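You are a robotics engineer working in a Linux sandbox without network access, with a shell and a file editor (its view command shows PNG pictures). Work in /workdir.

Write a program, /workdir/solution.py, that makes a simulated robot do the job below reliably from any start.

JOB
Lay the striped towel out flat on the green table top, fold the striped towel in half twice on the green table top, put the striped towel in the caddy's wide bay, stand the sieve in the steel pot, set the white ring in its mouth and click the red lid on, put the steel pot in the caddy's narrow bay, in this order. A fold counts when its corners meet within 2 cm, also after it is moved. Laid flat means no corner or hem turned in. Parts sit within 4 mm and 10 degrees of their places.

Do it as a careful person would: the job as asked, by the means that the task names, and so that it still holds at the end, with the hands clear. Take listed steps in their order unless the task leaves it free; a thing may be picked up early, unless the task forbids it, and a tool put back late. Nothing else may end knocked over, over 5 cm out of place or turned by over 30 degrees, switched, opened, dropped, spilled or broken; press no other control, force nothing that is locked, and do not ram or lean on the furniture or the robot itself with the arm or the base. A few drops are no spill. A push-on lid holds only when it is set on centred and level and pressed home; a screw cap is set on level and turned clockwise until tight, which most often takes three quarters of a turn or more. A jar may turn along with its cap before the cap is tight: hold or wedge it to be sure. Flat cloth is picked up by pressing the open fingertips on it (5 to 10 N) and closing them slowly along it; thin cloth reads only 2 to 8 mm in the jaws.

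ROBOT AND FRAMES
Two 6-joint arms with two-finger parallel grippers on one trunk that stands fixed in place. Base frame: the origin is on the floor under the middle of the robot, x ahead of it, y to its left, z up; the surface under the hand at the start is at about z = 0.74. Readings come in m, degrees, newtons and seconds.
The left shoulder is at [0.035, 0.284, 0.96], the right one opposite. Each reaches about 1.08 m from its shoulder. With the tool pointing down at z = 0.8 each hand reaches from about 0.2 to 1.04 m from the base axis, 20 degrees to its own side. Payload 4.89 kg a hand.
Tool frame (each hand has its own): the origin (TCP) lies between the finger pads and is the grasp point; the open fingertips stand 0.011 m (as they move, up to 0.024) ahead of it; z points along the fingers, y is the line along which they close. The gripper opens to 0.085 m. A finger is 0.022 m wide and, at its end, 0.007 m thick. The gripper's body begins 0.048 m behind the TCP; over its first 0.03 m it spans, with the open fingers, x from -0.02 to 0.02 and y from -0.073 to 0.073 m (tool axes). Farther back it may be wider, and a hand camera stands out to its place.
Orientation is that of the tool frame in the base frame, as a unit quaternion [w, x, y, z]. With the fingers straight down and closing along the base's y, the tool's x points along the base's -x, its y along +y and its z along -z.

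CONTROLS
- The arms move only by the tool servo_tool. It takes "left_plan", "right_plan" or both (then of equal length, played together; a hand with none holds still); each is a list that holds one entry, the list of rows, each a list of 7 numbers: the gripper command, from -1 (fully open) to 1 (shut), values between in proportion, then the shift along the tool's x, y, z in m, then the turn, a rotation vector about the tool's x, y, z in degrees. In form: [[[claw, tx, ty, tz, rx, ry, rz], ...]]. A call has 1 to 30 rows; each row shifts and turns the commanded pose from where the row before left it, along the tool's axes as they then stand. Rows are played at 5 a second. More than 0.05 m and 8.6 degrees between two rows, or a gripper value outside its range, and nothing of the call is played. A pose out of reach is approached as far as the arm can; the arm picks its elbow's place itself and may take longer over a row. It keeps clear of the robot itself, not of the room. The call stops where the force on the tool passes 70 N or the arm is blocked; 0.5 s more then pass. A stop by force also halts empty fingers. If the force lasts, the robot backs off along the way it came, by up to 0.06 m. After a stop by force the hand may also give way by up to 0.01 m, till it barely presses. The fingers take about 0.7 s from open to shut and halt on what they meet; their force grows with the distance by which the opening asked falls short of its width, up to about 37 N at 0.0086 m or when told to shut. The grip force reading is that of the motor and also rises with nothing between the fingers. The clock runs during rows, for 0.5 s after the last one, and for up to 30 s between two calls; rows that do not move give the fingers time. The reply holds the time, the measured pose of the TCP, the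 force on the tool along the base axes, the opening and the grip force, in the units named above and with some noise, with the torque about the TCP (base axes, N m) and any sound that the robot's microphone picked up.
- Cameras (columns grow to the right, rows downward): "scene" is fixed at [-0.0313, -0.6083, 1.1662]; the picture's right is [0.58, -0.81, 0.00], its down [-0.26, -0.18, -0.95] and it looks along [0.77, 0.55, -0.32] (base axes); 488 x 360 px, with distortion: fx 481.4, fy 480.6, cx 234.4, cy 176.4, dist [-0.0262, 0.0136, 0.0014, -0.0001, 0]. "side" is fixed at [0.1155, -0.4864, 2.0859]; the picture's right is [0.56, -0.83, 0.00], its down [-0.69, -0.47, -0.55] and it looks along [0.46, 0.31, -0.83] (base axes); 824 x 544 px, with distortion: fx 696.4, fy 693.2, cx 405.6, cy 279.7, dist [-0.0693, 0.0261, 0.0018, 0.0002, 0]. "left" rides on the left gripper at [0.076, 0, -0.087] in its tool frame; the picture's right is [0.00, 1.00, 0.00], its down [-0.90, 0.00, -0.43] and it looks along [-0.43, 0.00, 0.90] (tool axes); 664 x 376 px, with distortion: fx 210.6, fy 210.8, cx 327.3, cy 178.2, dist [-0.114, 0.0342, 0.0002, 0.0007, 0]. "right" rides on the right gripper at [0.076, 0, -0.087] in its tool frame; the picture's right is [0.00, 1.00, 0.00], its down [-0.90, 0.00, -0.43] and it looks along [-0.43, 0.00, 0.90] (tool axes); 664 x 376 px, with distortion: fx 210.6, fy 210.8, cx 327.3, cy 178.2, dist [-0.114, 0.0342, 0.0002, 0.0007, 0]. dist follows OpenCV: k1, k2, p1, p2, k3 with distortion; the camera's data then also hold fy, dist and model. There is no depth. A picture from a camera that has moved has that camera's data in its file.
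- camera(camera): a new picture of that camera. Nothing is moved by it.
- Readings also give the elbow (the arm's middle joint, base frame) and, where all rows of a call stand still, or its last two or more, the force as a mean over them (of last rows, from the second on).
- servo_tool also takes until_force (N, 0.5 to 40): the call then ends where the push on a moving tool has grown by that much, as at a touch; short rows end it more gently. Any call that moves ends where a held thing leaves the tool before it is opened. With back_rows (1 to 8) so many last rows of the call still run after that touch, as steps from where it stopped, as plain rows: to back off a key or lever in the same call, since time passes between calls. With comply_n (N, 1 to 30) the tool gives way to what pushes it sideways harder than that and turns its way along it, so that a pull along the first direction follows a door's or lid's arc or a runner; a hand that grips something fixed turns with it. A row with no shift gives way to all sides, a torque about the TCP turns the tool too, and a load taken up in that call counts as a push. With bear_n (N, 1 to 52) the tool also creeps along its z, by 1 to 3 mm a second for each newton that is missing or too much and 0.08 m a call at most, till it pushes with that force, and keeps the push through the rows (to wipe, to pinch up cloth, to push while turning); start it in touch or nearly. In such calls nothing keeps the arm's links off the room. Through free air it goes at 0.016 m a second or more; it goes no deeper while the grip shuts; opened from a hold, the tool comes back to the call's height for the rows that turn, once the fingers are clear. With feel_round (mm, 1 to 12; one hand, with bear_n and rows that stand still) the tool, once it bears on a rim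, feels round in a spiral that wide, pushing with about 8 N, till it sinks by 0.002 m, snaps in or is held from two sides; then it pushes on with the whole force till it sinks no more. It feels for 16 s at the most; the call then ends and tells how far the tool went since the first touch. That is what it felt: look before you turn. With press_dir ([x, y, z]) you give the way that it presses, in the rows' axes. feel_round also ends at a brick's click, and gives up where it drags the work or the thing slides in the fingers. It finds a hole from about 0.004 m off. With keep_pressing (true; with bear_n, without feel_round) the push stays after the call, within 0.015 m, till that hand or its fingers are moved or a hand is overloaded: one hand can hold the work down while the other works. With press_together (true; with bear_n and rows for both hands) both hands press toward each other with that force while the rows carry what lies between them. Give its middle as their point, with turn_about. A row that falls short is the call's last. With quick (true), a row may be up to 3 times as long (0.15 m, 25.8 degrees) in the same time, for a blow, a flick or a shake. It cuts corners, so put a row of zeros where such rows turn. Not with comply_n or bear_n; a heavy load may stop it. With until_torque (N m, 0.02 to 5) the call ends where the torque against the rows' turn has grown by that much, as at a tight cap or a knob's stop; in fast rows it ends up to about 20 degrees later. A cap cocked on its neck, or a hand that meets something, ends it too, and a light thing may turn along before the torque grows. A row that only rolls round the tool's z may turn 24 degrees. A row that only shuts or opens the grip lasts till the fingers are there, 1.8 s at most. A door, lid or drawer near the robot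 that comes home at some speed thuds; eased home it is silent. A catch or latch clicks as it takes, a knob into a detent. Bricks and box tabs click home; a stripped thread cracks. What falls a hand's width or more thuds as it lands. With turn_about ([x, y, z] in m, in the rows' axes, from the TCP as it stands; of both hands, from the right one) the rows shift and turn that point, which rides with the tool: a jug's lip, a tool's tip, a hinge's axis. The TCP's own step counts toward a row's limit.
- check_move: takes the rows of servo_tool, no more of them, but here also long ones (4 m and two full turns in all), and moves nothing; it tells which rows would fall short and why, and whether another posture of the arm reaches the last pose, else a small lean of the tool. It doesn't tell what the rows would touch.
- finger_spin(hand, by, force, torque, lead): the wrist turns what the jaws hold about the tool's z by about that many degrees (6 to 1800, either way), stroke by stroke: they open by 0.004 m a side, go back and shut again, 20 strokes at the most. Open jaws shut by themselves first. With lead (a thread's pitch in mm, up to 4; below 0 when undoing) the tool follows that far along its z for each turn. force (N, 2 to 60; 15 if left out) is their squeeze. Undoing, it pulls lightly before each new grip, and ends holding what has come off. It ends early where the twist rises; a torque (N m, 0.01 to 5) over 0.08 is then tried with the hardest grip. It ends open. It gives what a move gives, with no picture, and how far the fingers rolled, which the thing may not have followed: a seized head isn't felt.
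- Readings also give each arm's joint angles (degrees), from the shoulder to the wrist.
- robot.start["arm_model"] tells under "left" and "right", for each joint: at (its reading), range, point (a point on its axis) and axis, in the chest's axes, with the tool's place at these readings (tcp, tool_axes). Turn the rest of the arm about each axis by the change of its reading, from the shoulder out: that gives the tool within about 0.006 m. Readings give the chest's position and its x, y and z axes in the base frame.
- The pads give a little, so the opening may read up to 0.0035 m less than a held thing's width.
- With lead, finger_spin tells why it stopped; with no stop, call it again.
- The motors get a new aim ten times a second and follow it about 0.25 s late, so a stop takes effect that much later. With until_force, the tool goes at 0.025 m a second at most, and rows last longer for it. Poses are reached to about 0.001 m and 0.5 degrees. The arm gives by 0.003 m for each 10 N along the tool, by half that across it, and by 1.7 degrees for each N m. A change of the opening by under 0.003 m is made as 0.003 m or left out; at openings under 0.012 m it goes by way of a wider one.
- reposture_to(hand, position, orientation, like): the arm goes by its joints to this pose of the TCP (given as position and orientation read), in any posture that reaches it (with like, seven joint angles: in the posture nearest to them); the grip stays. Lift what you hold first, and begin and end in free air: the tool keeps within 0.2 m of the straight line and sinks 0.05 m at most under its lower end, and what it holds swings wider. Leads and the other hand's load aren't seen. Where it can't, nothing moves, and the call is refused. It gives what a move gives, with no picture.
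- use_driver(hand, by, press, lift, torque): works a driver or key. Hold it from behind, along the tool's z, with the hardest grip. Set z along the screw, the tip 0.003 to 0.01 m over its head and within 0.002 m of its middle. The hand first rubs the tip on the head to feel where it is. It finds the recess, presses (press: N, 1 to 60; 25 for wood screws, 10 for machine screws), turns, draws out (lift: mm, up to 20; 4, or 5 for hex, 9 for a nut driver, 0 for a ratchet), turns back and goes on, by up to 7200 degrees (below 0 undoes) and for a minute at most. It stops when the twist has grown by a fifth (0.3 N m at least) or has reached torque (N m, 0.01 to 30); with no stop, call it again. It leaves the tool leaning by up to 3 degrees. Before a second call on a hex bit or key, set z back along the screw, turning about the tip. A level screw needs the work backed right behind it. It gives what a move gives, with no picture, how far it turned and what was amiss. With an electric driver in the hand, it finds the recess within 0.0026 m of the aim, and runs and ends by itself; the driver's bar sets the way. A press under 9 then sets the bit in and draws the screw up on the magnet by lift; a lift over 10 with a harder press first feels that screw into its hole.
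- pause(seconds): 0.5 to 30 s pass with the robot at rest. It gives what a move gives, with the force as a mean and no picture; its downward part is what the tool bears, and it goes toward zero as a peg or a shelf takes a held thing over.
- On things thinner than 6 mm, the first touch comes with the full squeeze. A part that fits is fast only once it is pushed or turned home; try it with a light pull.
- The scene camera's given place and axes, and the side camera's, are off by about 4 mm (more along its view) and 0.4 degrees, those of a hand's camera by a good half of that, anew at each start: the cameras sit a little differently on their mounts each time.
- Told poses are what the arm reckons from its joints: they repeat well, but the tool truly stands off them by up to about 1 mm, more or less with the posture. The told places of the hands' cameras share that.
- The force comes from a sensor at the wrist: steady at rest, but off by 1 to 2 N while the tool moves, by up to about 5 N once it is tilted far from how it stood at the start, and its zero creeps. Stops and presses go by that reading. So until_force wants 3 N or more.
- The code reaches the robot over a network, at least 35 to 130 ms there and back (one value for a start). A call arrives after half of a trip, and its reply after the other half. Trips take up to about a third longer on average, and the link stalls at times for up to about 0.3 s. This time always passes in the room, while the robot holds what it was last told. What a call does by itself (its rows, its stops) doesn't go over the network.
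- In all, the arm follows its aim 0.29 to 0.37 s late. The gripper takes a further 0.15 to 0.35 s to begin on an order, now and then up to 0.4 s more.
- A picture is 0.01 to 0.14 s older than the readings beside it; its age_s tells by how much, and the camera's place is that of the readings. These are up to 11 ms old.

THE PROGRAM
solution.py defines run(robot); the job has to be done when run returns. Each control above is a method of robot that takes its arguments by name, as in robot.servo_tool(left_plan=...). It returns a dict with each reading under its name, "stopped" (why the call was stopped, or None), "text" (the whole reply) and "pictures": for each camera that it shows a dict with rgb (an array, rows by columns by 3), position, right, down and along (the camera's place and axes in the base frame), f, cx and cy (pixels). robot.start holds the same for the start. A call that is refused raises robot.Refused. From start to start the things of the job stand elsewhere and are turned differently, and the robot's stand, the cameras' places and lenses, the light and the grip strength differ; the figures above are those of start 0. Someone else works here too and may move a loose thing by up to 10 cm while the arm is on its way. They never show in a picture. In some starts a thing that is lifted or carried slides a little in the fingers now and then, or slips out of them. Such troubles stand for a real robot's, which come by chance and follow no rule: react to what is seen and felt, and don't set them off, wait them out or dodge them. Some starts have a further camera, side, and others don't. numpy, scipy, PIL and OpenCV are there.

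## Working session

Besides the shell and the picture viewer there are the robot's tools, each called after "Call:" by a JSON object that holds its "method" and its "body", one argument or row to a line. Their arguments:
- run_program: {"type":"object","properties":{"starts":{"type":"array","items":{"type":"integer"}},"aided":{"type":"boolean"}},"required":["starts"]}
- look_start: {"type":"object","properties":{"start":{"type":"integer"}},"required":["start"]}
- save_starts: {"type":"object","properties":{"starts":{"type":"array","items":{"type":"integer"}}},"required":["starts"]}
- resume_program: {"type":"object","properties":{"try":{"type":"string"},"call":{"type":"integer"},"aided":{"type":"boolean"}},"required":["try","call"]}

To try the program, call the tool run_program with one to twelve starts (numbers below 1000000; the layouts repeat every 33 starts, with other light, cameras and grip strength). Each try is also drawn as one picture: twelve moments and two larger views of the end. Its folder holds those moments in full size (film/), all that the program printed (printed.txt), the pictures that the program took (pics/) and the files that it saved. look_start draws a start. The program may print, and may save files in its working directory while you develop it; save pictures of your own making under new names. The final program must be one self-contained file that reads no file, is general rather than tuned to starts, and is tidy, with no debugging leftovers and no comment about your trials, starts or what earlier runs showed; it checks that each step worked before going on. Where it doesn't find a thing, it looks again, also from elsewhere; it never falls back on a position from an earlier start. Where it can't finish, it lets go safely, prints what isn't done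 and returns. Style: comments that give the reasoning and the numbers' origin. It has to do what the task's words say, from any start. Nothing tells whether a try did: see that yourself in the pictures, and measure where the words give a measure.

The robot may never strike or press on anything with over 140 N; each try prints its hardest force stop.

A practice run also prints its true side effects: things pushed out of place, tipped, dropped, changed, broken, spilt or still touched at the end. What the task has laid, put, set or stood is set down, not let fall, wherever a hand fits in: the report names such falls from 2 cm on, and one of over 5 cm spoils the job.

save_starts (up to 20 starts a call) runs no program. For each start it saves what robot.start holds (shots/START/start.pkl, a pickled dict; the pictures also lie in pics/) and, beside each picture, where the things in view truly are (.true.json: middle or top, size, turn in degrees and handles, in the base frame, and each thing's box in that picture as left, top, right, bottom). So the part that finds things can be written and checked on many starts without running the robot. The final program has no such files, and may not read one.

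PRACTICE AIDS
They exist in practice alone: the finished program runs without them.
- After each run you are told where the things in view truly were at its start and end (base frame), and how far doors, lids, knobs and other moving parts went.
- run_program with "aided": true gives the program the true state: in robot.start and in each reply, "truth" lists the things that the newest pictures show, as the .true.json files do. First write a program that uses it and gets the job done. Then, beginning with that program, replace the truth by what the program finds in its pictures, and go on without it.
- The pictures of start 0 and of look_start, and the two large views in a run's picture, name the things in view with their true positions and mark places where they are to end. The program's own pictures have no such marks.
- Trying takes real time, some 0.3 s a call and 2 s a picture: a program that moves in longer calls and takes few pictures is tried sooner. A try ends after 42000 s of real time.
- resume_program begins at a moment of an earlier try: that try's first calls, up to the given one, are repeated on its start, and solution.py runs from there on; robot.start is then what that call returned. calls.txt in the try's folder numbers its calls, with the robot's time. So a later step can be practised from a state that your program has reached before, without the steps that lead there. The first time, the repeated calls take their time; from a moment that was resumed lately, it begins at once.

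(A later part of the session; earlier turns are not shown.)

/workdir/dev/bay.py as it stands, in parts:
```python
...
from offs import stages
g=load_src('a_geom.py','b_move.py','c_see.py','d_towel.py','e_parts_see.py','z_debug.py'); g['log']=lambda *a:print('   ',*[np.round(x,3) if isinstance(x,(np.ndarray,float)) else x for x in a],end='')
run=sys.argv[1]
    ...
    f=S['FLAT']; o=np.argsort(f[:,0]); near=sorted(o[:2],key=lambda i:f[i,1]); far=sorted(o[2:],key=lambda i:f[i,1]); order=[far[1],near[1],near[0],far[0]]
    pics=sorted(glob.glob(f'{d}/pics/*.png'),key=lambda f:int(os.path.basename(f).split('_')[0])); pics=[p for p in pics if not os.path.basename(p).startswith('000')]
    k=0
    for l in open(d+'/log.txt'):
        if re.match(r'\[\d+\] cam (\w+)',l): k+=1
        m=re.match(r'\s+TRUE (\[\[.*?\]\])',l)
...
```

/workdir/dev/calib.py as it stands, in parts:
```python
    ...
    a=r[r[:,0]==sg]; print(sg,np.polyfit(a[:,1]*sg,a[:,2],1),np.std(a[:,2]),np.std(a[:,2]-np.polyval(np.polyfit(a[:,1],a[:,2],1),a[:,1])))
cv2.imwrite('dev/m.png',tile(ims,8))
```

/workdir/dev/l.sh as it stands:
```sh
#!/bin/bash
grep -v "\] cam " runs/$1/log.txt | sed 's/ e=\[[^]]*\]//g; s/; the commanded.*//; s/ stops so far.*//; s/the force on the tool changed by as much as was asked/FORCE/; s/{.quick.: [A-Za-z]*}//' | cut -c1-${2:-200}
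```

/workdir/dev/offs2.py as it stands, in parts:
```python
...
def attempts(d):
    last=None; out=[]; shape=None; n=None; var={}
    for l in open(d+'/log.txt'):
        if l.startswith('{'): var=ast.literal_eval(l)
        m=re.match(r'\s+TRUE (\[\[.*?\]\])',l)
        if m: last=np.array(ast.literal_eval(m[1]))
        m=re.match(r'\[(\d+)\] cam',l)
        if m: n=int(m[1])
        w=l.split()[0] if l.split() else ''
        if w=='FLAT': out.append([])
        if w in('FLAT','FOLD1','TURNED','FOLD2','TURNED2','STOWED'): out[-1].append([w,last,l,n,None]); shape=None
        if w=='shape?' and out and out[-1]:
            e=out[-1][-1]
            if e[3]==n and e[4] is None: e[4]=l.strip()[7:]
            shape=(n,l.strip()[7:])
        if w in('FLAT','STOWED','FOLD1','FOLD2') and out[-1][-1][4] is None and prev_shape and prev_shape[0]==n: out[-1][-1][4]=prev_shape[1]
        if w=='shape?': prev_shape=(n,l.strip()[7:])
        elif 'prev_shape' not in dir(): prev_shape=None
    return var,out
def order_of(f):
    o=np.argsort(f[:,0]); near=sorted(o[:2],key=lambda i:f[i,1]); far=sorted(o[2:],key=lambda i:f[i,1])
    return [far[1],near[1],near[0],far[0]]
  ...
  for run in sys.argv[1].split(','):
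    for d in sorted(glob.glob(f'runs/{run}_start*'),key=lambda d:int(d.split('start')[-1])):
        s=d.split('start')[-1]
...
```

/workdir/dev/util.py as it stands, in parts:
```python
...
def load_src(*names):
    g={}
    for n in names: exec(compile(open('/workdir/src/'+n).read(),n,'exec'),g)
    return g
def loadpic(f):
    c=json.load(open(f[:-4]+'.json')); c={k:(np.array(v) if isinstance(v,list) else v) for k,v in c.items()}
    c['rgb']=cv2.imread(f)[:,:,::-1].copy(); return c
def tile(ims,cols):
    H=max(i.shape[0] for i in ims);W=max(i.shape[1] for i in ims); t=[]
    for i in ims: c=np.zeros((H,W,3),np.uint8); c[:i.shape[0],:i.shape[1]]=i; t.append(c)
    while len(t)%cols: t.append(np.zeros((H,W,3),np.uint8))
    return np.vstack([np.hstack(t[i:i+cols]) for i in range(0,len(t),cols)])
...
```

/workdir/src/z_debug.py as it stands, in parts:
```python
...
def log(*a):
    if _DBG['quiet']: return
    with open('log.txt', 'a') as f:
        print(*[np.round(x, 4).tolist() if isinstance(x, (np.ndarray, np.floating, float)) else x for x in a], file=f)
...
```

```bash
cd /workdir; cat > dev/inbay.py <<'EOF'
# inbay.py RUN [starts]: map of the bay at every STOWED mark, with true corners
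import sys,re,ast; sys.path.insert(0,'dev'); from util import *
from offs2 import order_of
g=load_src('a_geom.py','b_move.py','c_see.py','d_towel.py','e_parts_see.py','z_debug.py'); g['log']=lambda *a:None
run=sys.argv[1]; ims=[]; mark=os.environ.get('MARK','STOWED')
for d in sorted(glob.glob(f'runs/{run}_start*'),key=lambda d:int(d.split('start')[-1])):
    s=d.split('start')[-1]
    if sys.argv[2:] and s not in sys.argv[2:]: continue
    pics=sorted(glob.glob(f'{d}/pics/*.png'),key=lambda f:int(os.path.basename(f).split('_')[0])); pics=[p for p in pics if not os.path.basename(p).startswith('000')]
    k=0; att=-1; c=None
    for l in open(d+'/log.txt'):
        if re.match(r'\[\d+\] cam (\w+)',l): k+=1
        m=re.match(r'\s+TRUE (\[\[.*?\]\])',l)
        if m: c=np.array(ast.literal_eval(m[1]))
        if l.startswith('FLAT'): att+=1; o=order_of(c) if c is not None else None
        if l.startswith(mark):
            pic=loadpic(pics[k-1]); t=g['Towel'](g['Map'](pic,0.752))
            if not t.found: continue
            x,y=t.centre; v=g['Map'](pic,0.752,(x-0.14,x+0.14,y-0.1,y+0.1),0.0007); im=v.rgb[:,:,::-1].copy()
            P=lambda xy:(int((xy[1]-v.origin[1])/v.cell),int((xy[0]-v.origin[0])/v.cell))
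            if c is not None:
                for i,p in enumerate(c[o]): cv2.circle(im,P(p),2,[(0,0,255),(0,200,0),(255,0,0),(0,0,0)][i],-1)
            if os.environ.get('RIM'): cv2.polylines(im,[np.array([P(p) for p in t.rim])],True,(255,0,255),1)
            cv2.putText(im,f'{s}.{att} {l.split()[-1]}',(3,14),0,0.5,(0,255,255),1); ims.append(im)
cv2.imwrite('dev/m.png',tile(ims,6))
EOF
python3 dev/inbay.py 025
```

```text
(no output)
```

View /workdir/dev/m.png

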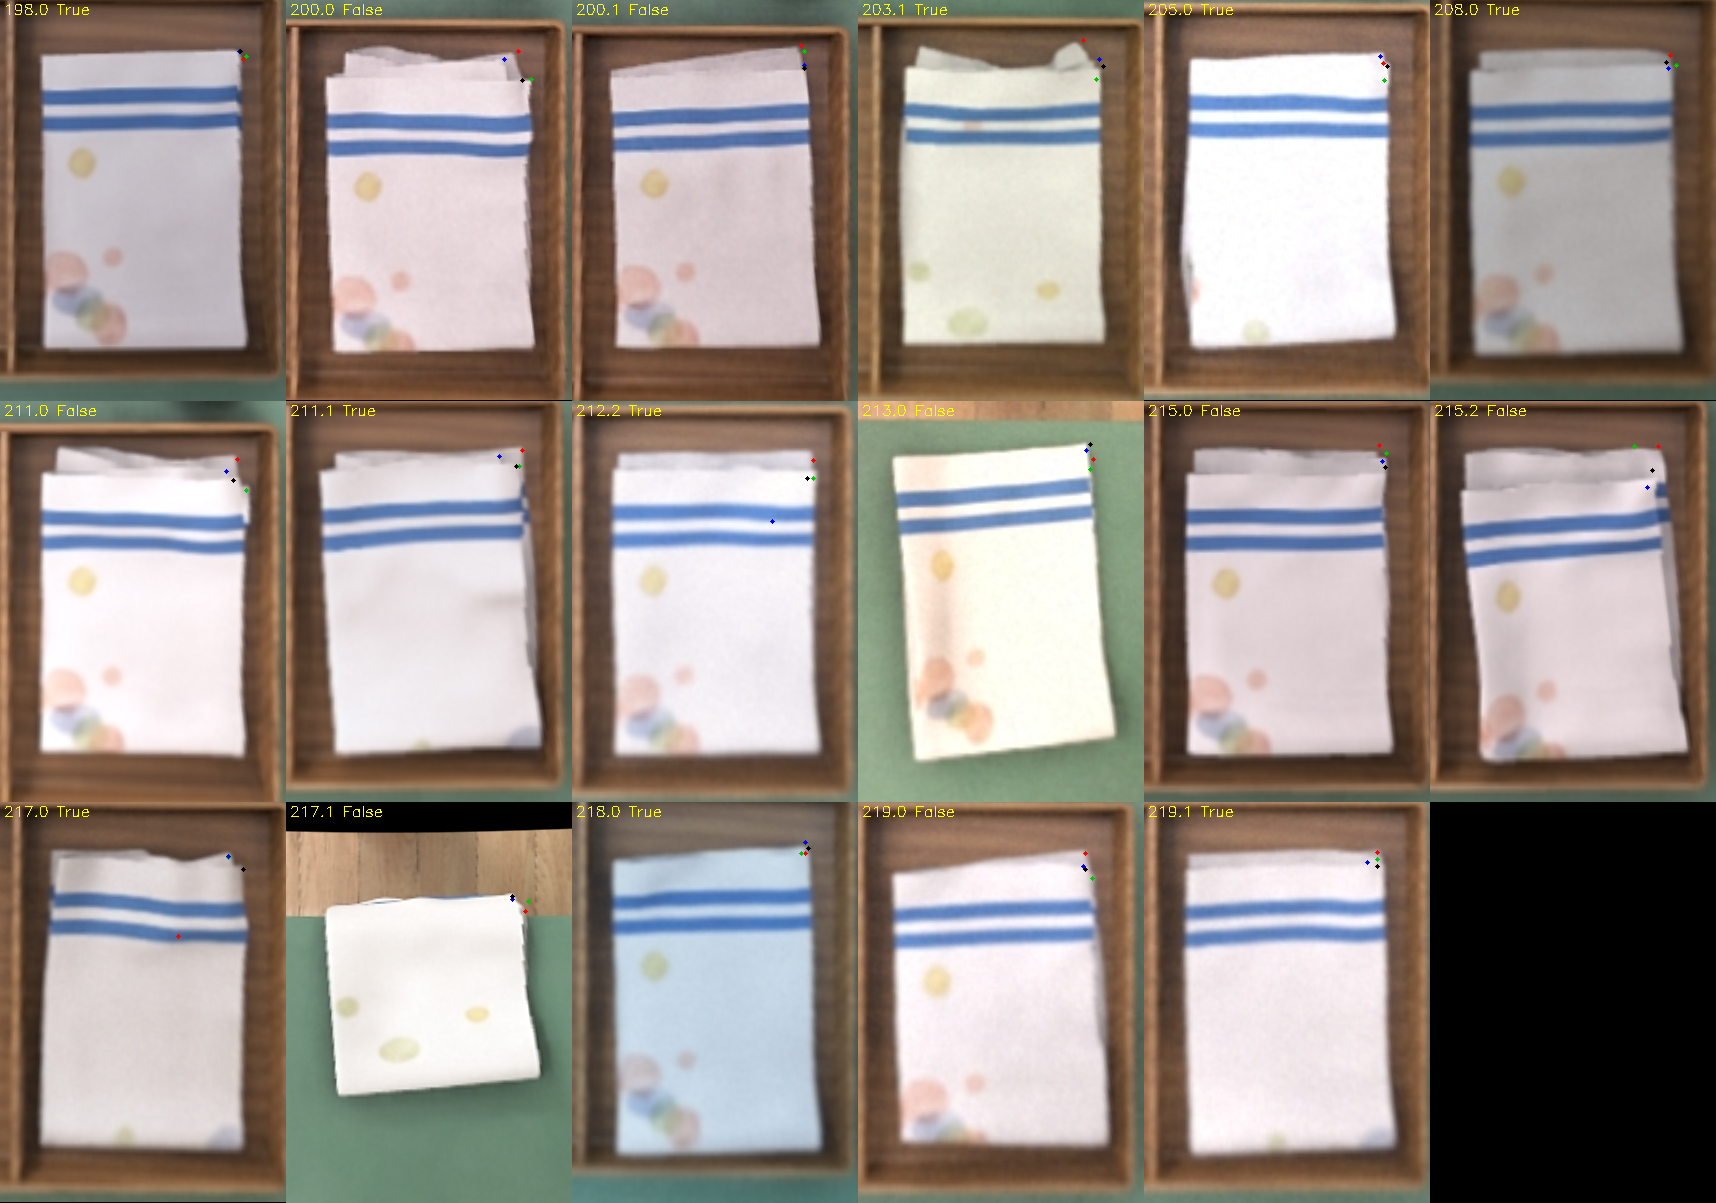

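```bash
cd /workdir; bash dev/l.sh 025_start217 200 | sed -n '/^FOLD2/,/^STOWED/p' | grep -v "TRUE\|caddy" | head -120; grep survey runs/025_start*/log.txt
```

```text
FOLD2
shape? 4 [0.1367, 0.1397, 0.2064, 0.2117] 0.0035 0.0043
shape? 4 [0.1367, 0.1397, 0.2064, 0.2117] 0.0035 0.0043
[119] t=235.2 +1.9 4 rows  | l [0.5992, 0.4211, 1.0176] F=[0.4, -0.6, 0.5] w=0.0852
[120] t=238.1 +2.9 7 rows  | r [0.8044, 0.178, 0.8154] F=[-0.6, -0.8, 1.7] w=0.0696
[121] t=239.6 +1.5 4 rows  | r [0.8044, 0.1782, 0.7639] F=[-0.8, -0.8, 1.8] w=0.0696
[122] t=246.5 +6.9 30 rows {'bear_n': 5} | r [0.7869, 0.1813, 0.7576] F=[0.0, -0.5, 4.6] w=0.0716
[123] t=247.6 +1.1 2 rows {'bear_n': 5} | r [0.7882, 0.1807, 0.7586] F=[0.0, 0.7, 6.1] w=0.0712
[124] t=248.9 +1.3 3 rows  | r [0.7871, 0.1812, 0.8158] F=[0.0, -0.3, 0.1] w=0.0696
[125] t=251.1 +2.2 7 rows  | r [0.7584, 0.1589, 0.9759] F=[-0.5, -0.3, -0.1] w=0.0852 | l [0.5997, 0.4217, 1.0175] F=[0.3, 0.0, 0.1] w=0.0852
TURNED2 -188.4527
shape? 4 [0.1387, 0.1429, 0.2099, 0.2114] 0.0055 0.0052
[127] t=252.8 +1.7 4 rows  | r [0.7765, 0.2148, 0.8221] F=[-0.4, -0.3, 0.4] w=0.0704
[128] t=254.3 +1.5 4 rows  | r [0.7763, 0.2148, 0.7717] F=[-0.5, 0.0, 0.5] w=0.0704
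[129] t=257.5 +3.2 12 rows {'bear_n': 5} | r [0.7882, 0.2113, 0.7599] F=[-0.4, -0.5, 3.5] w=0.0704
[130] t=258.8 +1.3 3 rows  | r [0.788, 0.2112, 0.8191] F=[-0.7, -0.2, 0.4] w=0.0704
[131] t=261.1 +2.3 8 rows  | r [0.7532, 0.1865, 0.9763] F=[0.2, 0.2, 0.2] w=0.0832 | l [0.5998, 0.4218, 1.0175] F=[0.2, 0.0, 0.1] w=0.0852
TURNED2 -52.2008
shape? 4 [0.1385, 0.1411, 0.2114, 0.2116] 0.0064 0.0076
[133] t=264.3 +3.2 8 rows  | r [0.7743, 0.2331, 0.826] F=[-0.4, -0.4, 0.2] w=0.0692
[134] t=265.9 +1.6 4 rows  | r [0.7746, 0.2333, 0.7755] F=[-0.5, 0.0, 0.5] w=0.0692
[135] t=268.4 +2.5 9 rows {'bear_n': 5} | r [0.7861, 0.2334, 0.7678] F=[-1.3, -0.9, 3.5] w=0.0696
[136] t=269.6 +1.2 2 rows  | r [0.7848, 0.2334, 0.8261] F=[-0.6, 0.0, 0.3] w=0.0692
[137] t=271.8 +2.2 7 rows  | r [0.7465, 0.1999, 0.9731] F=[0.0, 0.3, -0.1] w=0.0852 | l [0.5997, 0.4216, 1.0175] F=[0.3, -0.6, -0.1] w=0.0852
TURNED2 -32.5034
shape? 4 [0.1384, 0.1413, 0.2097, 0.2118] 0.0072 0.0081
[139] t=274.3 +2.5 7 rows  | r [0.9167, -0.253, 1.0326] F=[0.3, 0.7, 0.0] w=0.0852
[141] t=276.8 +2.5 8 rows  | r [0.7319, 0.2192, 0.8235] F=[-0.2, -0.3, 1.1] w=0.0
   corner [0.7285, 0.1463] vs guess [8.0, 2.0] vs true [67.0, -113.0] bare 0.5833
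[143] t=278.6 +1.8 5 rows  | r [0.7354, 0.2246, 0.7713] F=[-0.3, 0.1, 0.6] w=0.0
[144] t=280.7 +2.1 7 rows {'bear_n': 5} | r [0.6727, 0.1946, 0.7659] F=[1.8, 2.1, 6.2] w=0.0
[145] t=281.9 +1.2 2 rows  | r [0.6715, 0.1939, 0.8224] F=[0.2, 0.6, -0.4] w=0.0
edge [np.float64(0.6545000000000002)] [[0.6426, 0.1948]] 26.6384
   lean right 90
[146] t=284.1 +2.2 7 rows  | r [0.6031, 0.1745, 0.7528] F=[-1.5, 1.0, 2.2] w=0.0752
[147] t=286.4 +2.3 8 rows  | r [0.629, 0.1874, 0.7758] F=[-1.9, 1.6, 1.4] w=0.0752
[149] t=289.6 +3.2 9 rows  | r [0.621, 0.1836, 0.7422] F=[-1.9, 1.9, 2.5] w=0.0056
[151] t=296.4 +6.8 30 rows  | r [1.0509, -0.2029, 1.0423] F=[-0.2, 1.1, -1.2] w=0.0052
[152] t=297.5 +1.1 2 rows  | r [1.051, -0.2027, 1.0418] F=[-0.3, 1.1, -0.7] w=0.0052
[154] t=302.2 +4.7 19 rows  | r [0.8718, -0.2027, 0.782] F=[0.9, 1.0, 0.3] w=0.0056
[156] t=305.0 +2.8 8 rows  | r [0.8521, -0.2024, 0.8513] F=[0.4, 0.9, -0.9] w=0.0204
[158] t=307.4 +2.4 8 rows  | r [0.9262, -0.2519, 1.032] F=[-0.2, 0.3, -0.4] w=0.0852
shape? 4 [0.1334, 0.1399, 0.1983, 0.2056] 0.0048 0.0073
STOWED True
FOLD2
shape? 4 [0.1369, 0.141, 0.2018, 0.211] 0.0061 0.006
shape? 4 [0.1369, 0.141, 0.2018, 0.211] 0.0061 0.006
[279] t=523.1 +1.9 4 rows  | l [0.5982, 0.4187, 1.0195] F=[0.9, -0.4, 0.2] w=0.0852
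[280] t=525.9 +2.8 7 rows  | r [0.8005, 0.1751, 0.8157] F=[-0.8, -0.7, 0.7] w=0.0692
[281] t=527.5 +1.6 4 rows  | r [0.8004, 0.1751, 0.7649] F=[-0.2, -0.4, 1.4] w=0.0692
[282] t=534.2 +6.7 30 rows {'bear_n': 5} | r [0.7873, 0.1764, 0.7576] F=[-0.4, -0.4, 4.7] w=0.0712
[283] t=536.3 +2.1 2 rows {'bear_n': 5} | r [0.7867, 0.1768, 0.758] F=[-1.0, 0.4, 6.4] w=0.0716
[284] t=537.4 +1.1 2 rows  | r [0.7875, 0.1775, 0.8148] F=[-0.3, -0.1, -0.3] w=0.07
[285] t=539.5 +2.1 7 rows  | r [0.7604, 0.1563, 0.9756] F=[-0.1, -0.1, -1.0] w=0.0852 | l [0.5988, 0.4192, 1.0197] F=[0.7, 0.2, 0.2] w=0.0852
TURNED2 -188.9018
shape? 4 [0.139, 0.1436, 0.2052, 0.21] 0.0066 0.0088
[287] t=541.1 +1.6 3 rows  | r [0.7573, 0.2203, 0.8161] F=[0.0, 0.7, -1.0] w=0.0704
[288] t=542.6 +1.5 4 rows  | r [0.7575, 0.2212, 0.7653] F=[0.1, 1.1, -0.9] w=0.0704
[289] t=546.5 +3.9 16 rows {'bear_n': 5} | r [0.7896, 0.2123, 0.7601] F=[-0.2, -0.6, 3.9] w=0.0708
[290] t=547.7 +1.2 2 rows  | r [0.7893, 0.2123, 0.8186] F=[-0.4, -0.1, 0.5] w=0.0704
[291] t=550.0 +2.3 8 rows  | r [0.7543, 0.1898, 0.9763] F=[-0.2, 0.1, -0.3] w=0.0832 | l [0.5991, 0.4193, 1.02] F=[0.4, 0.0, 0.3] w=0.0852
TURNED2 -69.6844
shape? 4 [0.1389, 0.1438, 0.2056, 0.2105] 0.0073 0.0098
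[293] t=551.5 +1.5 3 rows  | r [0.7652, 0.2508, 0.8264] F=[0.2, -0.4, 0.5] w=0.0704
[294] t=553.0 +1.5 4 rows  | r [0.7652, 0.2506, 0.7767] F=[0.0, -0.2, 0.9] w=0.0704
[295] t=556.4 +3.4 13 rows {'bear_n': 5} | r [0.7891, 0.2447, 0.7615] F=[-0.9, -1.0, 2.7] w=0.0704
[296] t=557.7 +1.3 3 rows  | r [0.789, 0.245, 0.8214] F=[-0.4, -1.2, 1.6] w=0.0704
[297] t=560.5 +2.8 9 rows  | l [0.7872, 0.2538, 0.9786] F=[0.6, -0.1, 0.0] w=0.0852 | r [0.6213, -0.2493, 1.0244] F=[0.0, 0.8, -0.3] w=0.0852
TURNED2 -58.0362
shape? 4 [0.1367, 0.1419, 0.2052, 0.2065] 0.0102 0.0086
[299] t=562.0 +1.5 3 rows  | l [0.5984, 0.4196, 1.02] F=[0.3, -0.1, 0.0] w=0.0852
[300] t=563.9 +1.9 5 rows  | r [0.9299, -0.2495, 1.0364] F=[-0.1, 0.4, -1.0] w=0.0848
[302] t=566.3 +2.4 8 rows  | r [0.724, 0.2648, 0.8237] F=[-0.3, -0.4, 0.2] w=0.0
   corner [0.6525, 0.2428] vs guess [3.0, -4.0] vs true [0.0, -1.0] bare 0.6111
[304] t=567.9 +1.6 4 rows  | r [0.7271, 0.2601, 0.7743] F=[0.0, -0.1, 0.2] w=0.0
[305] t=570.2 +2.3 8 rows {'bear_n': 5} | r [0.622, 0.3515, 0.7641] F=[0.4, -0.4, 0.3] w=0.0
[306] t=571.2 +1.0 3 rows  | r [0.6222, 0.3514, 0.7733] F=[-0.1, -0.2, -0.2] w=0.0 right hand out of reach, approached as far as the arm can: row 1 (row 1: the arm would meet the other arm; short by 0
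edge [np.float64(0.6525)] [[0.6359, 0.4086]] -40.6928
   lean right 90
[307] t=572.8 +1.6 9 rows  | r [0.6222, 0.3514, 0.7732] F=[0.0, -0.2, -0.1] w=0.0248 right hand out of reach, approached as far as the arm can: row 1 (row 1: the arm would meet the other arm; short by
[308] t=574.5 +1.7 22 rows  | r [0.6222, 0.3514, 0.7732] F=[-0.1, 0.1, 0.1] w=0.0756 right hand out of reach, approached as far as the arm can: row 1 (row 1: the arm would meet the other arm; short by
[309] t=575.6 +1.1 10 rows  | r [0.6222, 0.3514, 0.7732] F=[0.1, -0.3, -0.3] w=0.0756 right hand out of reach, approached as far as the arm can: row 2 (row 2: the arm would meet the other arm; short b
[310] t=576.5 +0.9 4 rows  | r [0.6222, 0.3514, 0.7732] F=[-0.3, -0.2, -0.2] w=0.0756 right hand out of reach, approached as far as the arm can: row 1 (row 1: the arm would meet the other arm; short b
[311] t=578.7 +2.2 4 rows  | r [0.6598, 0.3199, 0.7732] F=[0.1, 0.2, 0.4] w=0.0
[312] t=580.8 +2.1 7 rows {'bear_n': 5} | r [0.6938, 0.2926, 0.7672] F=[-1.8, 1.1, 4.8] w=0.0
[313] t=581.9 +1.1 2 rows  | r [0.6937, 0.2913, 0.824] F=[-0.2, 0.0, -0.5] w=0.0
[314] t=584.5 +2.6 9 rows  | l [0.7716, 0.2771, 0.9789] F=[0.2, -0.1, 0.2] w=0.0852 | r [0.6207, -0.2518, 1.0191] F=[-0.5, 0.7, -0.4] w=0.0848
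shape? 4 [0.1162, 0.1295, 0.1396, 0.1439] 0.004 inf
shape? 4 [0.1162, 0.1295, 0.1396, 0.1439] 0.004 inf
STOWED False
runs/025_start198/log.txt:survey 0.609 -0.1 0.468 [0.779, 0.165]
runs/025_start200/log.txt:survey 0.605 -0.076 0.522 [0.775, 0.189]
runs/025_start203/log.txt:survey 0.603 -0.128 0.468 [0.773, 0.137]
runs/025_start205/log.txt:survey 0.609 -0.122 0.466 [0.779, 0.143]
runs/025_start208/log.txt:survey 0.605 -0.124 0.462 [0.775, 0.141]
runs/025_start211/log.txt:survey 0.607 -0.12 0.472 [0.777, 0.145]
runs/025_start212/log.txt:survey 0.603 -0.056 0.522 [0.773, 0.209]
runs/025_start213/log.txt:survey 0.603 -0.126 0.47 [0.773, 0.139]
runs/025_start215/log.txt:survey 0.607 -0.12 0.47 [0.777, 0.145]
runs/025_start217/log.txt:survey 0.657 -0.124 0.47 [0.827, 0.141]
runs/025_start218/log.txt:survey 0.603 -0.13 0.466 [0.773, 0.135]
runs/025_start219/log.txt:survey 0.607 -0.114 0.466 [0.777, 0.151]
```

```bash
cd /workdir; sed -n 60,160p src/a_geom.py; cat dev/fake2.py
```

```text
def hand_axes(yaw=0.0, lean=0.0, toward=None):
    """Fingers down, turned by yaw, then leant so that they point to the bearing `toward`.

    Without `toward` the lean is about the closing line, which keeps both fingertips level.
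    """
    h = heading(yaw if toward is None else toward)
    return turn([h[1], -h[0], 0], lean) @ turn(UP, yaw) @ DOWN


def tip_length(opening):
    """How far the fingertips stand ahead of the TCP: a 57 mm link, fitted to 0.011 and 0.024."""
    s = opening / 2 / 0.057 - 0.11
    return 0.024 - 0.057 * (1 - np.sqrt(1 - s * s))


def radial(hand, p):
    return bearing(np.asarray(p)[:2] - ARM_BASE[hand][:2])


def arm_heading(hand, p):
    """The bearing of upper arm and forearm; the wrist stands off their plane, toward the other arm."""
    swing = np.degrees(np.arcsin(min(1.0, WRIST_OFFSET / dist(p[:2], ARM_BASE[hand][:2]))))
    return radial(hand, p) + (swing if hand == "left" else -swing)


def arm_plane(hand, p, axes):
    """For a pose of the TCP: the way from shoulder to wrist, and the wrist's link, as (ahead, up)."""
    wrist = np.asarray(p) - HAND_LENGTH * axes[:, 2]
    along = heading(arm_heading(hand, wrist))
    link = unit(np.cross(axes[:, 2], at(across(along), 0)))
    return [np.array([v[:2] @ along, v[2]]) for v in (wrist - ARM_BASE[hand] - WRIST_LINK * link, link)]


def reaches(hand, p, axes, spare=0.0):
    """Whether upper arm and forearm span the way to the wrist for this pose of the TCP."""
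    return dist(arm_plane(hand, p, axes)[0], 0) < ARM_SPAN + spare


def wrist_pitch(hand, p, axes):
    """The angle of the wrist's first joint for this pose of the TCP; the joint ends at 273 degrees."""
    way, link = arm_plane(hand, p, axes)
    span = dist(way, 0)
    inner = np.arccos(min(1, (FOREARM ** 2 + span ** 2 - UPPER_ARM ** 2) / (2 * FOREARM * span)))
    return 90 - bearing(way) + np.degrees(inner) + bearing(link)


def within_reach(hand, p, axes, spare=0.0):
    """The axes, leant away from the shoulder by as little as it takes to get to p."""
    pivot = at(-across(heading(radial(hand, p))), 0)
    for lean in range(90):
        if reaches(hand, p, turn(pivot, lean) @ axes, spare):
            return turn(pivot, lean) @ axes
    return axes


def carry_pose(hand, p, yaw=0.0):
    """The most upright pose at p."""
    return np.array(p, float), within_reach(hand, p, hand_axes(yaw))


def view_pose(hand, xy, height):
    """The most upright pose that points at xy on the table from as far off as `height` is."""
    pivot = at(-across(heading(radial(hand, xy))), 0)
    for lean in range(60):
        axes = turn(pivot, lean) @ DOWN
        p = at(xy, TABLE_Z) - (height - TABLE_Z) * axes[:, 2]
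        if reaches(hand, p, axes):
            break
    return p, axes


def tilt_and_yaw(hand, p, axes):
    """An orientation as its tilt from straight down (a rotation vector) and its yaw. The last joint
    turns 175 degrees to each side of the arm's own heading, so the yaw is counted from there."""
    tilt = unit(np.cross(-UP, axes[:, 2])) * np.arccos(np.clip(-axes[2, 2], -1, 1))
    upright = Rotation.from_rotvec(-tilt).as_matrix() @ axes
    ahead = arm_heading(hand, p)
    return tilt, ahead + wrap(bearing(upright[:, 1]) - 90 - ahead)


def project(picture, points):
    """Pixels of points in a picture; NaN behind the camera or far outside its field."""
    d = np.asarray(points, float) - picture["position"]
    depth = d @ picture["along"]
    depth = np.where(depth > 1e-3, depth, np.nan)
    x, y = d @ picture["right"] / depth, d @ picture["down"] / depth
    k1, k2, p1, p2, k3 = picture["dist"]
    r2 = x * x + y * y
    k = np.where(r2 < 4.5, 1 + r2 * (k1 + r2 * (k2 + r2 * k3)), np.nan)
    u = x * k + 2 * p1 * x * y + p2 * (r2 + 2 * x * x)
    v = y * k + p1 * (r2 + 2 * y * y) + 2 * p2 * x * y
    return np.stack([picture["cx"] + picture["f"] * u, picture["cy"] + picture["fy"] * v], -1)


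# dry run with a made-up towel: checks reach, wrist, arm-to-arm clearance
import sys; sys.path.insert(0,'dev')
import kin; import fake; from fake import *
g={}; exec(compile(open('/workdir/solution.py').read(),'/workdir/solution.py','exec'),g); fake.g=g
dx,dy=float(sys.argv[1]),float(sys.argv[2])
def caps(h,p,A):
    w=p-0.242*A[:,2]; al=g['at'](g['heading'](g['arm_heading'](h,w)),0); ax=g['at'](g['across'](al[:2]),0); inw=ax*(-1 if h=='left' else 1)
    w1=w-0.1*g['unit'](np.cross(A[:,2],ax)); B=g['ARM_BASE'][h]; f=w1-0.127*inw; v=f-B; r,z=v@al,v[2]; L=min(np.hypot(r,z),0.8169)
    a=np.arctan2(z,r)+np.arccos((0.425**2+L*L-0.392**2)/(2*0.425*L)); E=B+0.425*(np.cos(a)*al+np.sin(a)*g['UP'])
    flex=180-np.degrees(np.arccos((0.425**2+0.392**2-L*L)/(2*0.425*0.392)))
    if flex>155: print('ELBOW',h,p,flex)
    return {'upper':(B+0.138*inw,E+0.138*inw,0.06),'elbow':(E,E+0.15*inw,0.06),'fore':(E,f,0.045),'w1':(f,w1,0.045),'w2':(w1,w,0.045),'hand':(w,p-0.06*A[:,2],0.045),
      'link':(p+A@(0,.06,-.07),p+A@(0,-.06,-.07),0.02),'cam':(p+A@(0.076,0.02,-.1),p+A@(0.076,-0.02,-.1),0.025)}
def clearance(st):
    a,b=caps('left',*st['left']),caps('right',*st['right']); t=np.linspace(0,1,12)[:,None]
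    return min((np.linalg.norm((x[0]+t*(x[1]-x[0]))[:,None]-(y[0]+t*(y[1]-y[0])),axis=-1).min()-x[2]-y[2],k,l) for k,x in a.items() for l,y in b.items())
old=g['Arms'].rows
def rows(s,ways,quick):
    st=dict(s.aim); out=old(s,ways,quick); worst=(9,)
    for i in range(len(next(iter(out.values())))):
        for h in out:
            r=out[h][i]; p,A=st[h]; st[h]=p+A@r[1:4],A@Rotation.from_rotvec(r[4:],degrees=True).as_matrix()
        worst=min(worst,clearance(st))
        for h in out:
            j=kin.joints(h,*st[h])
            if j is None or j[3]>270.5 or j[1]>108 or j[2]>160 or not 15<j[4]<165: print('JOINT',s.reply['time_s'],h,st[h][0],j)
    if worst[0]<0.07: print('CLOSE',s.reply['time_s'],round(worst[0],3),worst[1:],{h:st[h][0] for h in st})
    return out
g['Arms'].rows=rows
class T:
    found=True; whole=True
    def __init__(s,x0,x1,y0,y1,n,end=1):
        s.f=np.array([[x0,y0],[x0,y1],[x1,y1],[x1,y0]])+[dx,dy]; s.n=n; s.end=end; s.centre=s.f.mean(0); s.rim=s.f; s.area=.1
        s.mask=np.zeros((9,9),bool); s.mask[2:7,2:7]=1
        class V: xy=s.centre+np.zeros((9,9,2))
        s.view=V
    def frame(s): return s.f
    def shaped(s,n): return n==s.n
    def open_end(s): return np.array([s.end,0.1])
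    def corners(s): return []
    def tips(s): return []
Y=0.17-dy
one=[T(.635,.77,-.035,.375,2),T(.616,1.028,Y-.068,Y+.068,2),T(.635,.84,Y-.068,Y+.068,4),T(.635,.84,Y-.068,Y+.068,4,-1)]
one[-1].open_end=lambda:np.array([-1,0.])
seq=one+[T(.635,.91,-.035,.375,1)]+one
J=g['TowelJob']
def survey(s):
    s.front,s.right,s.left=0.604+dx,-0.1+dy,0.47+dy; s.middle=np.array([0.774+dx,0.165+dy]); return T(.635,.91,-.035,.375,1)
def look(s,near,height=1.05,layers=1,right_up_to=0): s.view(near,'right' if near[1]<right_up_to else 'left',height); return seq.pop(0)
J.survey,J.look=survey,look
g['Towel']=lambda v:T(.8,1.01,-.28,-.14,4); g['dbg_towel']=lambda t:0; g['Map']=lambda *a:0
g['corner_near']=lambda pic,guess,*a: guess+0.002; g['edge_near']=lambda p,f,y:f
class C:
    narrow_side=np.array([0,-1.]); wide_bay=np.array([0.905+dx,-0.213+dy]); picture=0; centre=wide_bay-[0,.037]; found=whole=True
    def __init__(s,p): pass
    def holds(s,p): return True
g['Caddy']=C; g['variant']=lambda:{'redo':1}
g['PotJob'].assemble=g['PotJob'].stow=lambda s:0
g['PotJob'].find_caddy=lambda s:(s.look_down(C.centre-[.1,0],1.12,0,0.085),C(0))[1]
g['PRESSED']=0.0006
os.makedirs('/tmp/fake',exist_ok=True); os.chdir('/tmp/fake'); open('log.txt','w')
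g['run'](Fake(5,['/workdir/runs/020_start4/pics/000_left.png']))
```

```bash
cd /workdir; cat > dev/f1.py <<'EOF'
# f1.py RUN: details of fold 1 per attempt
import sys,glob,re,numpy as np,ast
sys.path.insert(0,'dev'); from offs2 import order_of,r
for run in sys.argv[1].split(','):
  for d in sorted(glob.glob(f'runs/{run}_start*'),key=lambda d:int(d.split('start')[-1])):
    on=False;k=-1
    for l in open(d+'/log.txt'):
        m=re.match(r'\s+TRUE (\[\[.*?\]\])',l)
        if m: last=np.array(ast.literal_eval(m[1]))
        if l.startswith('FLAT'): k+=1; o=order_of(last); on=True; rel={}; errs=[]; tr=[]; tcp=None
        if not on: continue
        if m and (not tr or (tr[-1][0]!=last[o]).any()): tr.append((last[o],tcp))
        m=re.search(r'\| l (\[.*?\]).*\| r (\[.*?\])',l)
        if m: tcp=np.array([ast.literal_eval(m[1]),ast.literal_eval(m[2])])
        if l.startswith('edge'): pl=np.array(ast.literal_eval(re.search(r'(\[\[.*\]\])',l)[1])); tr=[]
        m=re.match(r'release (\w+) (\[.*\]) (.*)',l)
        if m: rel[m[1]]=(np.array(ast.literal_eval(m[2])),float(m[3]))
        m=re.search(r'corner .* vs true (\[.*\])',l)
        if m: errs.append([int(x) for x in ast.literal_eval(m[1])])
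        if l.startswith('FOLD1'):
            on=False; c=last[o]
            if len(rel)<2 or len(tr)<4: continue
            g,t=tr[1]; pre,tp=tr[-2] if (tr[-1][0]==c).all() and len(tr)==5 else tr[3]
            print(f"{d.split('start')[-1]}.{k} lean {rel['left'][1]:.0f} {rel['right'][1]:.0f} span {r(pl[0,1]-pl[1,1])}->{r(rel['left'][0][1]-rel['right'][0][1])} grip L{r(g[1]-t[0])} R{r(g[2]-t[1])} see {errs[-2:]} pre L{r(pre[1]-tp[0])} R{r(pre[2]-tp[1])} | L {r(c[1]-c[0])} R {r(c[2]-c[3])} zb {r(c[[0,3],2]-0.74)}")
EOF
python3 dev/f1.py 025
```

```text
198.0 lean -30 -20 span 384->375 grip L[4, 10, -37] R[9, -14, -29] see [[-1, 0], [0, -3]] pre L[-16, 10, -25] R[-5, -10, -10] | L [-20, -4, 19] R [-6, 2, 10] zb [2, 1]
200.0 lean -30 -19 span 384->366 grip L[3, 12, -2] R[13, -11, 1] see [[3, 0], [0, 1]] pre L[-2, 11, -3] R[-6, -12, -10] | L [4, 0, 1] R [-9, -6, -3] zb [2, 12]
200.1 lean -30 -18 span 379->373 grip L[2, 3, -1] R[11, -10, 0] see [[2, 0], [0, -2]] pre L[-1, 3, -2] R[-4, -10, -7] | L [1, -3, 5] R [-3, 6, 9] zb [1, 4]
200.2 lean -30 -18 span 376->372 grip L[-6, 19, -23] R[3, -13, -27] see [[3, 0], [0, -1]] pre L[-2, 18, -3] R[-4, -12, -9] | L [0, -5, 2] R [-2, -2, 5] zb [1, 10]
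203.0 lean -30 -26 span 380->363 grip L[5, 11, -2] R[7, -15, -1] see [[0, 0], [-3, -3]] pre L[-1, 12, -3] R[-3, -15, -6] | L [2, -5, 5] R [-5, -6, 0] zb [1, 3]
203.1 lean -30 -26 span 378->378 grip L[12, 13, -7] R[9, -15, -1] see [[2, 1], [-1, -2]] pre L[-6, 13, -10] R[-5, -15, -9] | L [-4, -3, 2] R [-2, 1, 9] zb [1, 3]
205.0 lean -30 -25 span 378->368 grip L[5, 14, -3] R[9, -13, 0] see [[-2, -2], [3, 2]] pre L[-2, 13, -5] R[-4, -13, -6] | L [-2, -2, 3] R [-3, 0, 4] zb [3, 5]
208.0 lean -30 -22 span 383->372 grip L[3, 7, -1] R[12, -12, 0] see [[-3, 1], [3, -2]] pre L[-1, 8, -2] R[-6, -11, -9] | L [3, -4, -4] R [-2, 8, 9] zb [12, 1]
211.0 lean -30 -26 span 382->366 grip L[1, 14, -1] R[13, -11, -1] see [[1, -2], [1, 4]] pre L[-1, 15, -1] R[-6, -10, -11] | L [3, -5, 1] R [-8, -1, 3] zb [2, 8]
211.1 lean -30 -25 span 374->368 grip L[8, 15, -4] R[17, -15, 0] see [[2, -4], [1, 3]] pre L[-5, 15, -7] R[-8, -15, -14] | L [-3, -4, 2] R [-11, 2, -5] zb [1, 11]
212.0 lean -30 -21 span 389->376 grip L[3, 5, -2] R[15, -5, -1] see [[0, 2], [-3, -5]] pre L[-1, 6, -2] R[-5, -6, -12] | L [2, -10, 7] R [-11, 6, -5] zb [1, 10]
212.1 lean -30 -17 span 388->374 grip L[6, 13, -4] R[21, -9, 0] see [[1, 3], [1, -4]] pre L[-3, 13, -5] R[-6, -8, -19] | L [0, 1, 2] R [-13, 4, 13] zb [3, 1]
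212.2 lean -30 -15 span 386->386 grip L[0, 6, 0] R[13, -3, 0] see [[1, 3], [0, -6]] pre L[0, 5, 1] R[-4, -3, -12] | L [0, -9, 2] R [-9, 16, 21] zb [1, 1]
213.0 lean -30 -23 span 383->376 grip L[5, 8, -3] R[9, -3, 0] see [[0, 1], [0, -3]] pre L[-3, 8, -6] R[-5, -3, -7] | L [-2, -8, 3] R [-3, 13, 11] zb [1, 1]
213.1 lean -30 -23 span 382->375 grip L[7, 14, -5] R[13, -12, 1] see [[-1, 1], [0, -1]] pre L[-5, 14, -9] R[-6, -12, -9] | L [-7, 3, 9] R [-4, 3, 2] zb [1, 2]
213.2 lean -30 -25 span 382->372 grip L[5, 11, -4] R[11, -10, 1] see [[-1, 0], [0, 0]] pre L[-3, 10, -6] R[-5, -10, -7] | L [-4, -1, 4] R [-5, 1, 1] zb [2, 10]
215.0 lean -30 -21 span 382->373 grip L[-12, 15, -26] R[11, -18, -24] see [[1, 1], [3, 2]] pre L[1, 7, 2] R[-5, -15, -9] | L [7, -5, 7] R [-1, 4, 7] zb [1, 1]
215.1 lean -30 -21 span 379->373 grip L[14, 8, -8] R[9, -18, -1] see [[0, 0], [4, 1]] pre L[-8, 7, -13] R[-3, -17, -8] | L [-21, -16, 15] R [-55, -6, 27] zb [6, 1]
215.2 lean -30 -23 span 375->370 grip L[8, 18, -4] R[20, -12, -1] see [[-1, 3], [3, 5]] pre L[-5, 18, -9] R[-9, -12, -17] | L [-15, 7, -13] R [-8, 18, 8] zb [15, 9]
217.0 lean -30 -14 span 377->363 grip L[5, 18, -2] R[12, -9, 1] see [[1, -4], [2, 3]] pre L[-3, 18, -5] R[-5, -8, -10] | L [-3, -2, 6] R [-6, 5, 0] zb [7, 8]
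217.1 lean -30 -12 span 379->366 grip L[3, 15, -2] R[13, -14, 1] see [[2, -2], [3, 1]] pre L[0, 15, -2] R[-4, -14, -10] | L [4, -5, 6] R [0, 4, 0] zb [4, 10]
218.0 lean -30 -26 span 383->366 grip L[7, 11, -4] R[7, -14, -1] see [[-1, 1], [3, 3]] pre L[-4, 12, -7] R[-3, -13, -5] | L [-4, -1, 3] R [-2, 0, 2] zb [2, 2]
218.1 lean -30 -24 span 382->370 grip L[6, 9, -4] R[8, -15, 0] see [[-1, -3], [2, 0]] pre L[-3, 9, -6] R[-5, -15, -10] | L [-1, -4, 0] R [-2, 3, 1] zb [6, 2]
219.0 lean -30 -22 span 382->370 grip L[2, 8, -2] R[14, -12, 0] see [[0, -2], [-1, -2]] pre L[-1, 8, -3] R[-7, -12, -11] | L [5, -7, 3] R [-4, 6, 9] zb [1, 1]
219.1 lean -30 -24 span 375->356 grip L[-10, 20, -30] R[9, -15, -30] see [[0, -5], [1, 3]] pre L[-4, 20, -7] R[-7, -12, -11] | L [1, -4, 9] R [-6, 1, -2] zb [1, 9]
```

```bash
cd /workdir; cat > dev/f1b.py <<'EOF'
# f1b.py RUN: the edge stage of fold 1 per attempt
import sys,glob,re,numpy as np,ast
sys.path.insert(0,'dev'); from offs2 import order_of,r
for run in sys.argv[1].split(','):
  for d in sorted(glob.glob(f'runs/{run}_start*'),key=lambda d:int(d.split('start')[-1])):
    on=False;k=-1
    for l in open(d+'/log.txt'):
        m=re.match(r'\s+TRUE (\[\[.*?\]\])',l)
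        if m: last=np.array(ast.literal_eval(m[1]))
        if l.startswith('FLAT'): k+=1; o=order_of(last); on=True; errs=[]; tr=[]; tcp=None; flat=last[o]; pl=None; tc=[]
        if not on: continue
        if m and (not tr or (tr[-1][0]!=last[o]).any()): tr.append((last[o],tcp))
        m=re.search(r'\| l (\[.*?\]).*\| r (\[.*?\])',l)
        if m: tcp=np.array([ast.literal_eval(m[1]),ast.literal_eval(m[2])]); tc.append(tcp)
        if l.startswith('edge'): pl=np.array(ast.literal_eval(re.search(r'(\[\[.*\]\])',l)[1])); fr=[float(x) for x in re.findall(r'0\.\d+',l)[:2]]; tr=[]; mv=tc[-2]-tc[-3]
        m=re.search(r'corner .* vs true (\[.*\])',l)
        if m: errs.append([int(x) for x in ast.literal_eval(m[1])])
        if len(tr)==2 and pl is not None:
            on=False; g=tr[1][0]; u=tr[0][0]
            print(f"{d.split('start')[-1]}.{k} fronts {r(fr)} see {errs[:2]} z {r(flat[1:3,2]-.74)} moved {r(mv[0,:2])} {r(mv[1,:2])} corner moved {r(g[1]-flat[1])[:2]} {r(g[2]-flat[2])[:2]} | under L{r(u[1]-[*pl[0],.74])} R{r(u[2]-[*pl[1],.74])} shut L{r(g[1]-[*pl[0],.74])} R{r(g[2]-[*pl[1],.74])} hem {r(np.linalg.norm(flat[1]-flat[2]))} {r(np.linalg.norm(g[1]-g[2]))}")
EOF
python3 dev/f1b.py 025
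```

```text
198.0 fronts [605, 606] see [[-1, 1], [0, -3]] z [1, 1] moved [-64, 2] [-46, 1] corner moved [-52, -7] [-44, 1] | under L[1, 10, -2] R[-12, -14, 2] shut L[1, 10, -2] R[-12, -14, 1] hem 415 407
200.0 fronts [604, 614] see [[0, 0], [2, -2]] z [1, 1] moved [-37, -1] [-38, -2] corner moved [-43, -6] [-36, 4] | under L[-12, 16, 7] R[-14, -16, -1] shut L[-19, 12, 11] R[-13, -12, 8] hem 417 407
200.1 fronts [605, 607] see [[0, 0], [2, -2]] z [3, 1] moved [-58, 2] [-46, 3] corner moved [-67, -14] [-44, 6] | under L[-10, 14, 16] R[-6, -11, 1] shut L[-20, 4, 11] R[-14, -10, 0] hem 412 392
200.2 fronts [604, 608] see [[-2, -2], [1, -3]] z [8, 2] moved [-43, 0] [-42, 0] corner moved [-40, -2] [-42, 3] | under L[-9, 18, 13] R[-15, -12, 5] shut L[-9, 18, 13] R[-15, -12, 4] hem 411 406
203.0 fronts [603, 608] see [[-2, 0], [4, -1]] z [4, 1] moved [-66, 1] [-46, 0] corner moved [-70, -7] [-46, 2] | under L[-10, 13, 13] R[-17, -17, 2] shut L[-16, 11, 11] R[-18, -15, 0] hem 415 406
203.1 fronts [603, 608] see [[-3, 0], [4, -2]] z [10, 1] moved [-40, -1] [-37, -1] corner moved [-39, -5] [-36, 1] | under L[-9, 17, 12] R[-17, -15, 2] shut L[-10, 14, 6] R[-16, -15, 1] hem 412 406
205.0 fronts [604, 606] see [[-1, -1], [0, 0]] z [1, 1] moved [-48, 0] [-52, -1] corner moved [-52, -6] [-54, 4] | under L[-8, 17, 7] R[-14, -17, 2] shut L[-17, 13, 9] R[-16, -14, 1] hem 415 405
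208.0 fronts [606, 603] see [[0, 4], [-1, 0]] z [1, 1] moved [-56, 3] [-43, 2] corner moved [-62, -7] [-42, 5] | under L[-12, 12, 7] R[-4, -16, 4] shut L[-18, 7, 12] R[-13, -13, 0] hem 415 403
211.0 fronts [605, 602] see [[1, -1], [-2, -2]] z [1, 1] moved [-31, -3] [-49, -3] corner moved [-34, -5] [-52, 5] | under L[-14, 18, 8] R[-9, -16, 1] shut L[-20, 14, 12] R[-12, -11, 1] hem 418 407
211.1 fronts [606, 603] see [[0, -2], [-5, 1]] z [5, 8] moved [-44, -2] [-48, -2] corner moved [-44, -5] [-48, 3] | under L[-12, 16, 7] R[-9, -18, 8] shut L[-14, 15, 8] R[-8, -16, 1] hem 413 405
212.0 fronts [604, 603] see [[0, 3], [-3, -6]] z [2, 6] moved [-41, -5] [-67, -4] corner moved [-44, -9] [-70, 5] | under L[-12, 12, 11] R[-9, -10, 6] shut L[-18, 6, 12] R[-10, -6, 0] hem 416 401
212.1 fronts [604, 602] see [[-1, 2], [-3, -7]] z [4, 4] moved [-23, -1] [-35, -2] corner moved [-25, -3] [-31, 3] | under L[-12, 16, 9] R[-9, -10, 4] shut L[-16, 13, 9] R[-5, -8, 0] hem 415 409
212.2 fronts [604, 602] see [[-1, 0], [-3, -6]] z [9, 1] moved [-58, 2] [-41, 2] corner moved [-68, -12] [-42, 8] | under L[-8, 14, 21] R[0, -8, 0] shut L[-21, 6, 15] R[-13, -3, 0] hem 416 395
213.0 fronts [602, 606] see [[-3, 2], [1, -2]] z [1, 1] moved [-43, 1] [-41, 1] corner moved [-49, -9] [-40, 12] | under L[-8, 13, 11] R[-14, -12, 2] shut L[-17, 7, 9] R[-15, -4, 1] hem 415 394
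213.1 fronts [602, 605] see [[-3, 1], [0, -2]] z [1, 4] moved [-53, 2] [-41, 1] corner moved [-58, -3] [-39, 5] | under L[-10, 16, 5] R[-13, -15, 5] shut L[-14, 14, 7] R[-12, -11, 1] hem 415 407
213.2 fronts [602, 605] see [[-3, 1], [1, -1]] z [1, 1] moved [-41, 0] [-41, 1] corner moved [-48, -6] [-42, 6] | under L[0, 14, 0] R[-2, -14, 7] shut L[-16, 11, 8] R[-14, -11, 1] hem 415 403
215.0 fronts [607, 607] see [[2, 1], [2, 1]] z [1, 1] moved [-62, 2] [-45, 1] corner moved [-61, -2] [-36, 1] | under L[-14, 14, 9] R[-7, -18, 6] shut L[-14, 14, 9] R[-8, -18, 6] hem 417 414
215.1 fronts [607, 607] see [[0, 12], [2, 1]] z [13, 1] moved [-77, 2] [-45, 2] corner moved [-70, 3] [-44, 1] | under L[-1, 5, 15] R[-13, -20, 1] shut L[-6, 8, 7] R[-16, -17, 0] hem 404 404
215.2 fronts [607, 607] see [[1, -1], [0, 1]] z [5, 1] moved [-47, -1] [-70, -2] corner moved [-47, -1] [-63, 7] | under L[-12, 17, 9] R[-2, -11, 1] shut L[-14, 17, 9] R[-5, -12, 0] hem 413 404
217.0 fronts [656, 655] see [[2, -3], [0, 0]] z [2, 1] moved [-43, 0] [-46, 0] corner moved [-46, -2] [-46, 9] | under L[-14, 19, 4] R[-13, -15, 2] shut L[-18, 19, 7] R[-13, -9, 1] hem 415 404
217.1 fronts [656, 655] see [[1, -3], [0, -1]] z [1, 1] moved [-61, 1] [-43, 1] corner moved [-66, -6] [-43, 2] | under L[-14, 17, 7] R[-10, -18, 2] shut L[-19, 14, 8] R[-13, -14, 1] hem 416 408
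218.0 fronts [600, 606] see [[-6, 2], [3, 1]] z [1, 1] moved [-26, -1] [-41, -3] corner moved [-31, -5] [-43, 5] | under L[-8, 15, 6] R[-15, -19, 3] shut L[-14, 11, 8] R[-18, -14, 2] hem 418 408
218.1 fronts [600, 607] see [[-5, 3], [2, 1]] z [1, 3] moved [-54, 2] [-43, 3] corner moved [-61, -5] [-42, 4] | under L[-6, 12, 4] R[-14, -17, 2] shut L[-15, 10, 8] R[-16, -15, 1] hem 417 408
219.0 fronts [603, 602] see [[-2, -3], [-3, -2]] z [1, 1] moved [-62, 3] [-44, 2] corner moved [-70, -12] [-43, 4] | under L[-2, 17, 7] R[0, -16, 3] shut L[-19, 8, 10] R[-11, -12, 0] hem 418 402
219.1 fronts [603, 603] see [[-1, -3], [-2, -1]] z [1, 1] moved [-49, 1] [-47, 1] corner moved [-49, -1] [-47, 2] | under L[-12, 20, 5] R[-11, -15, 1] shut L[-12, 20, 5] R[-11, -15, 0] hem 413 410
```

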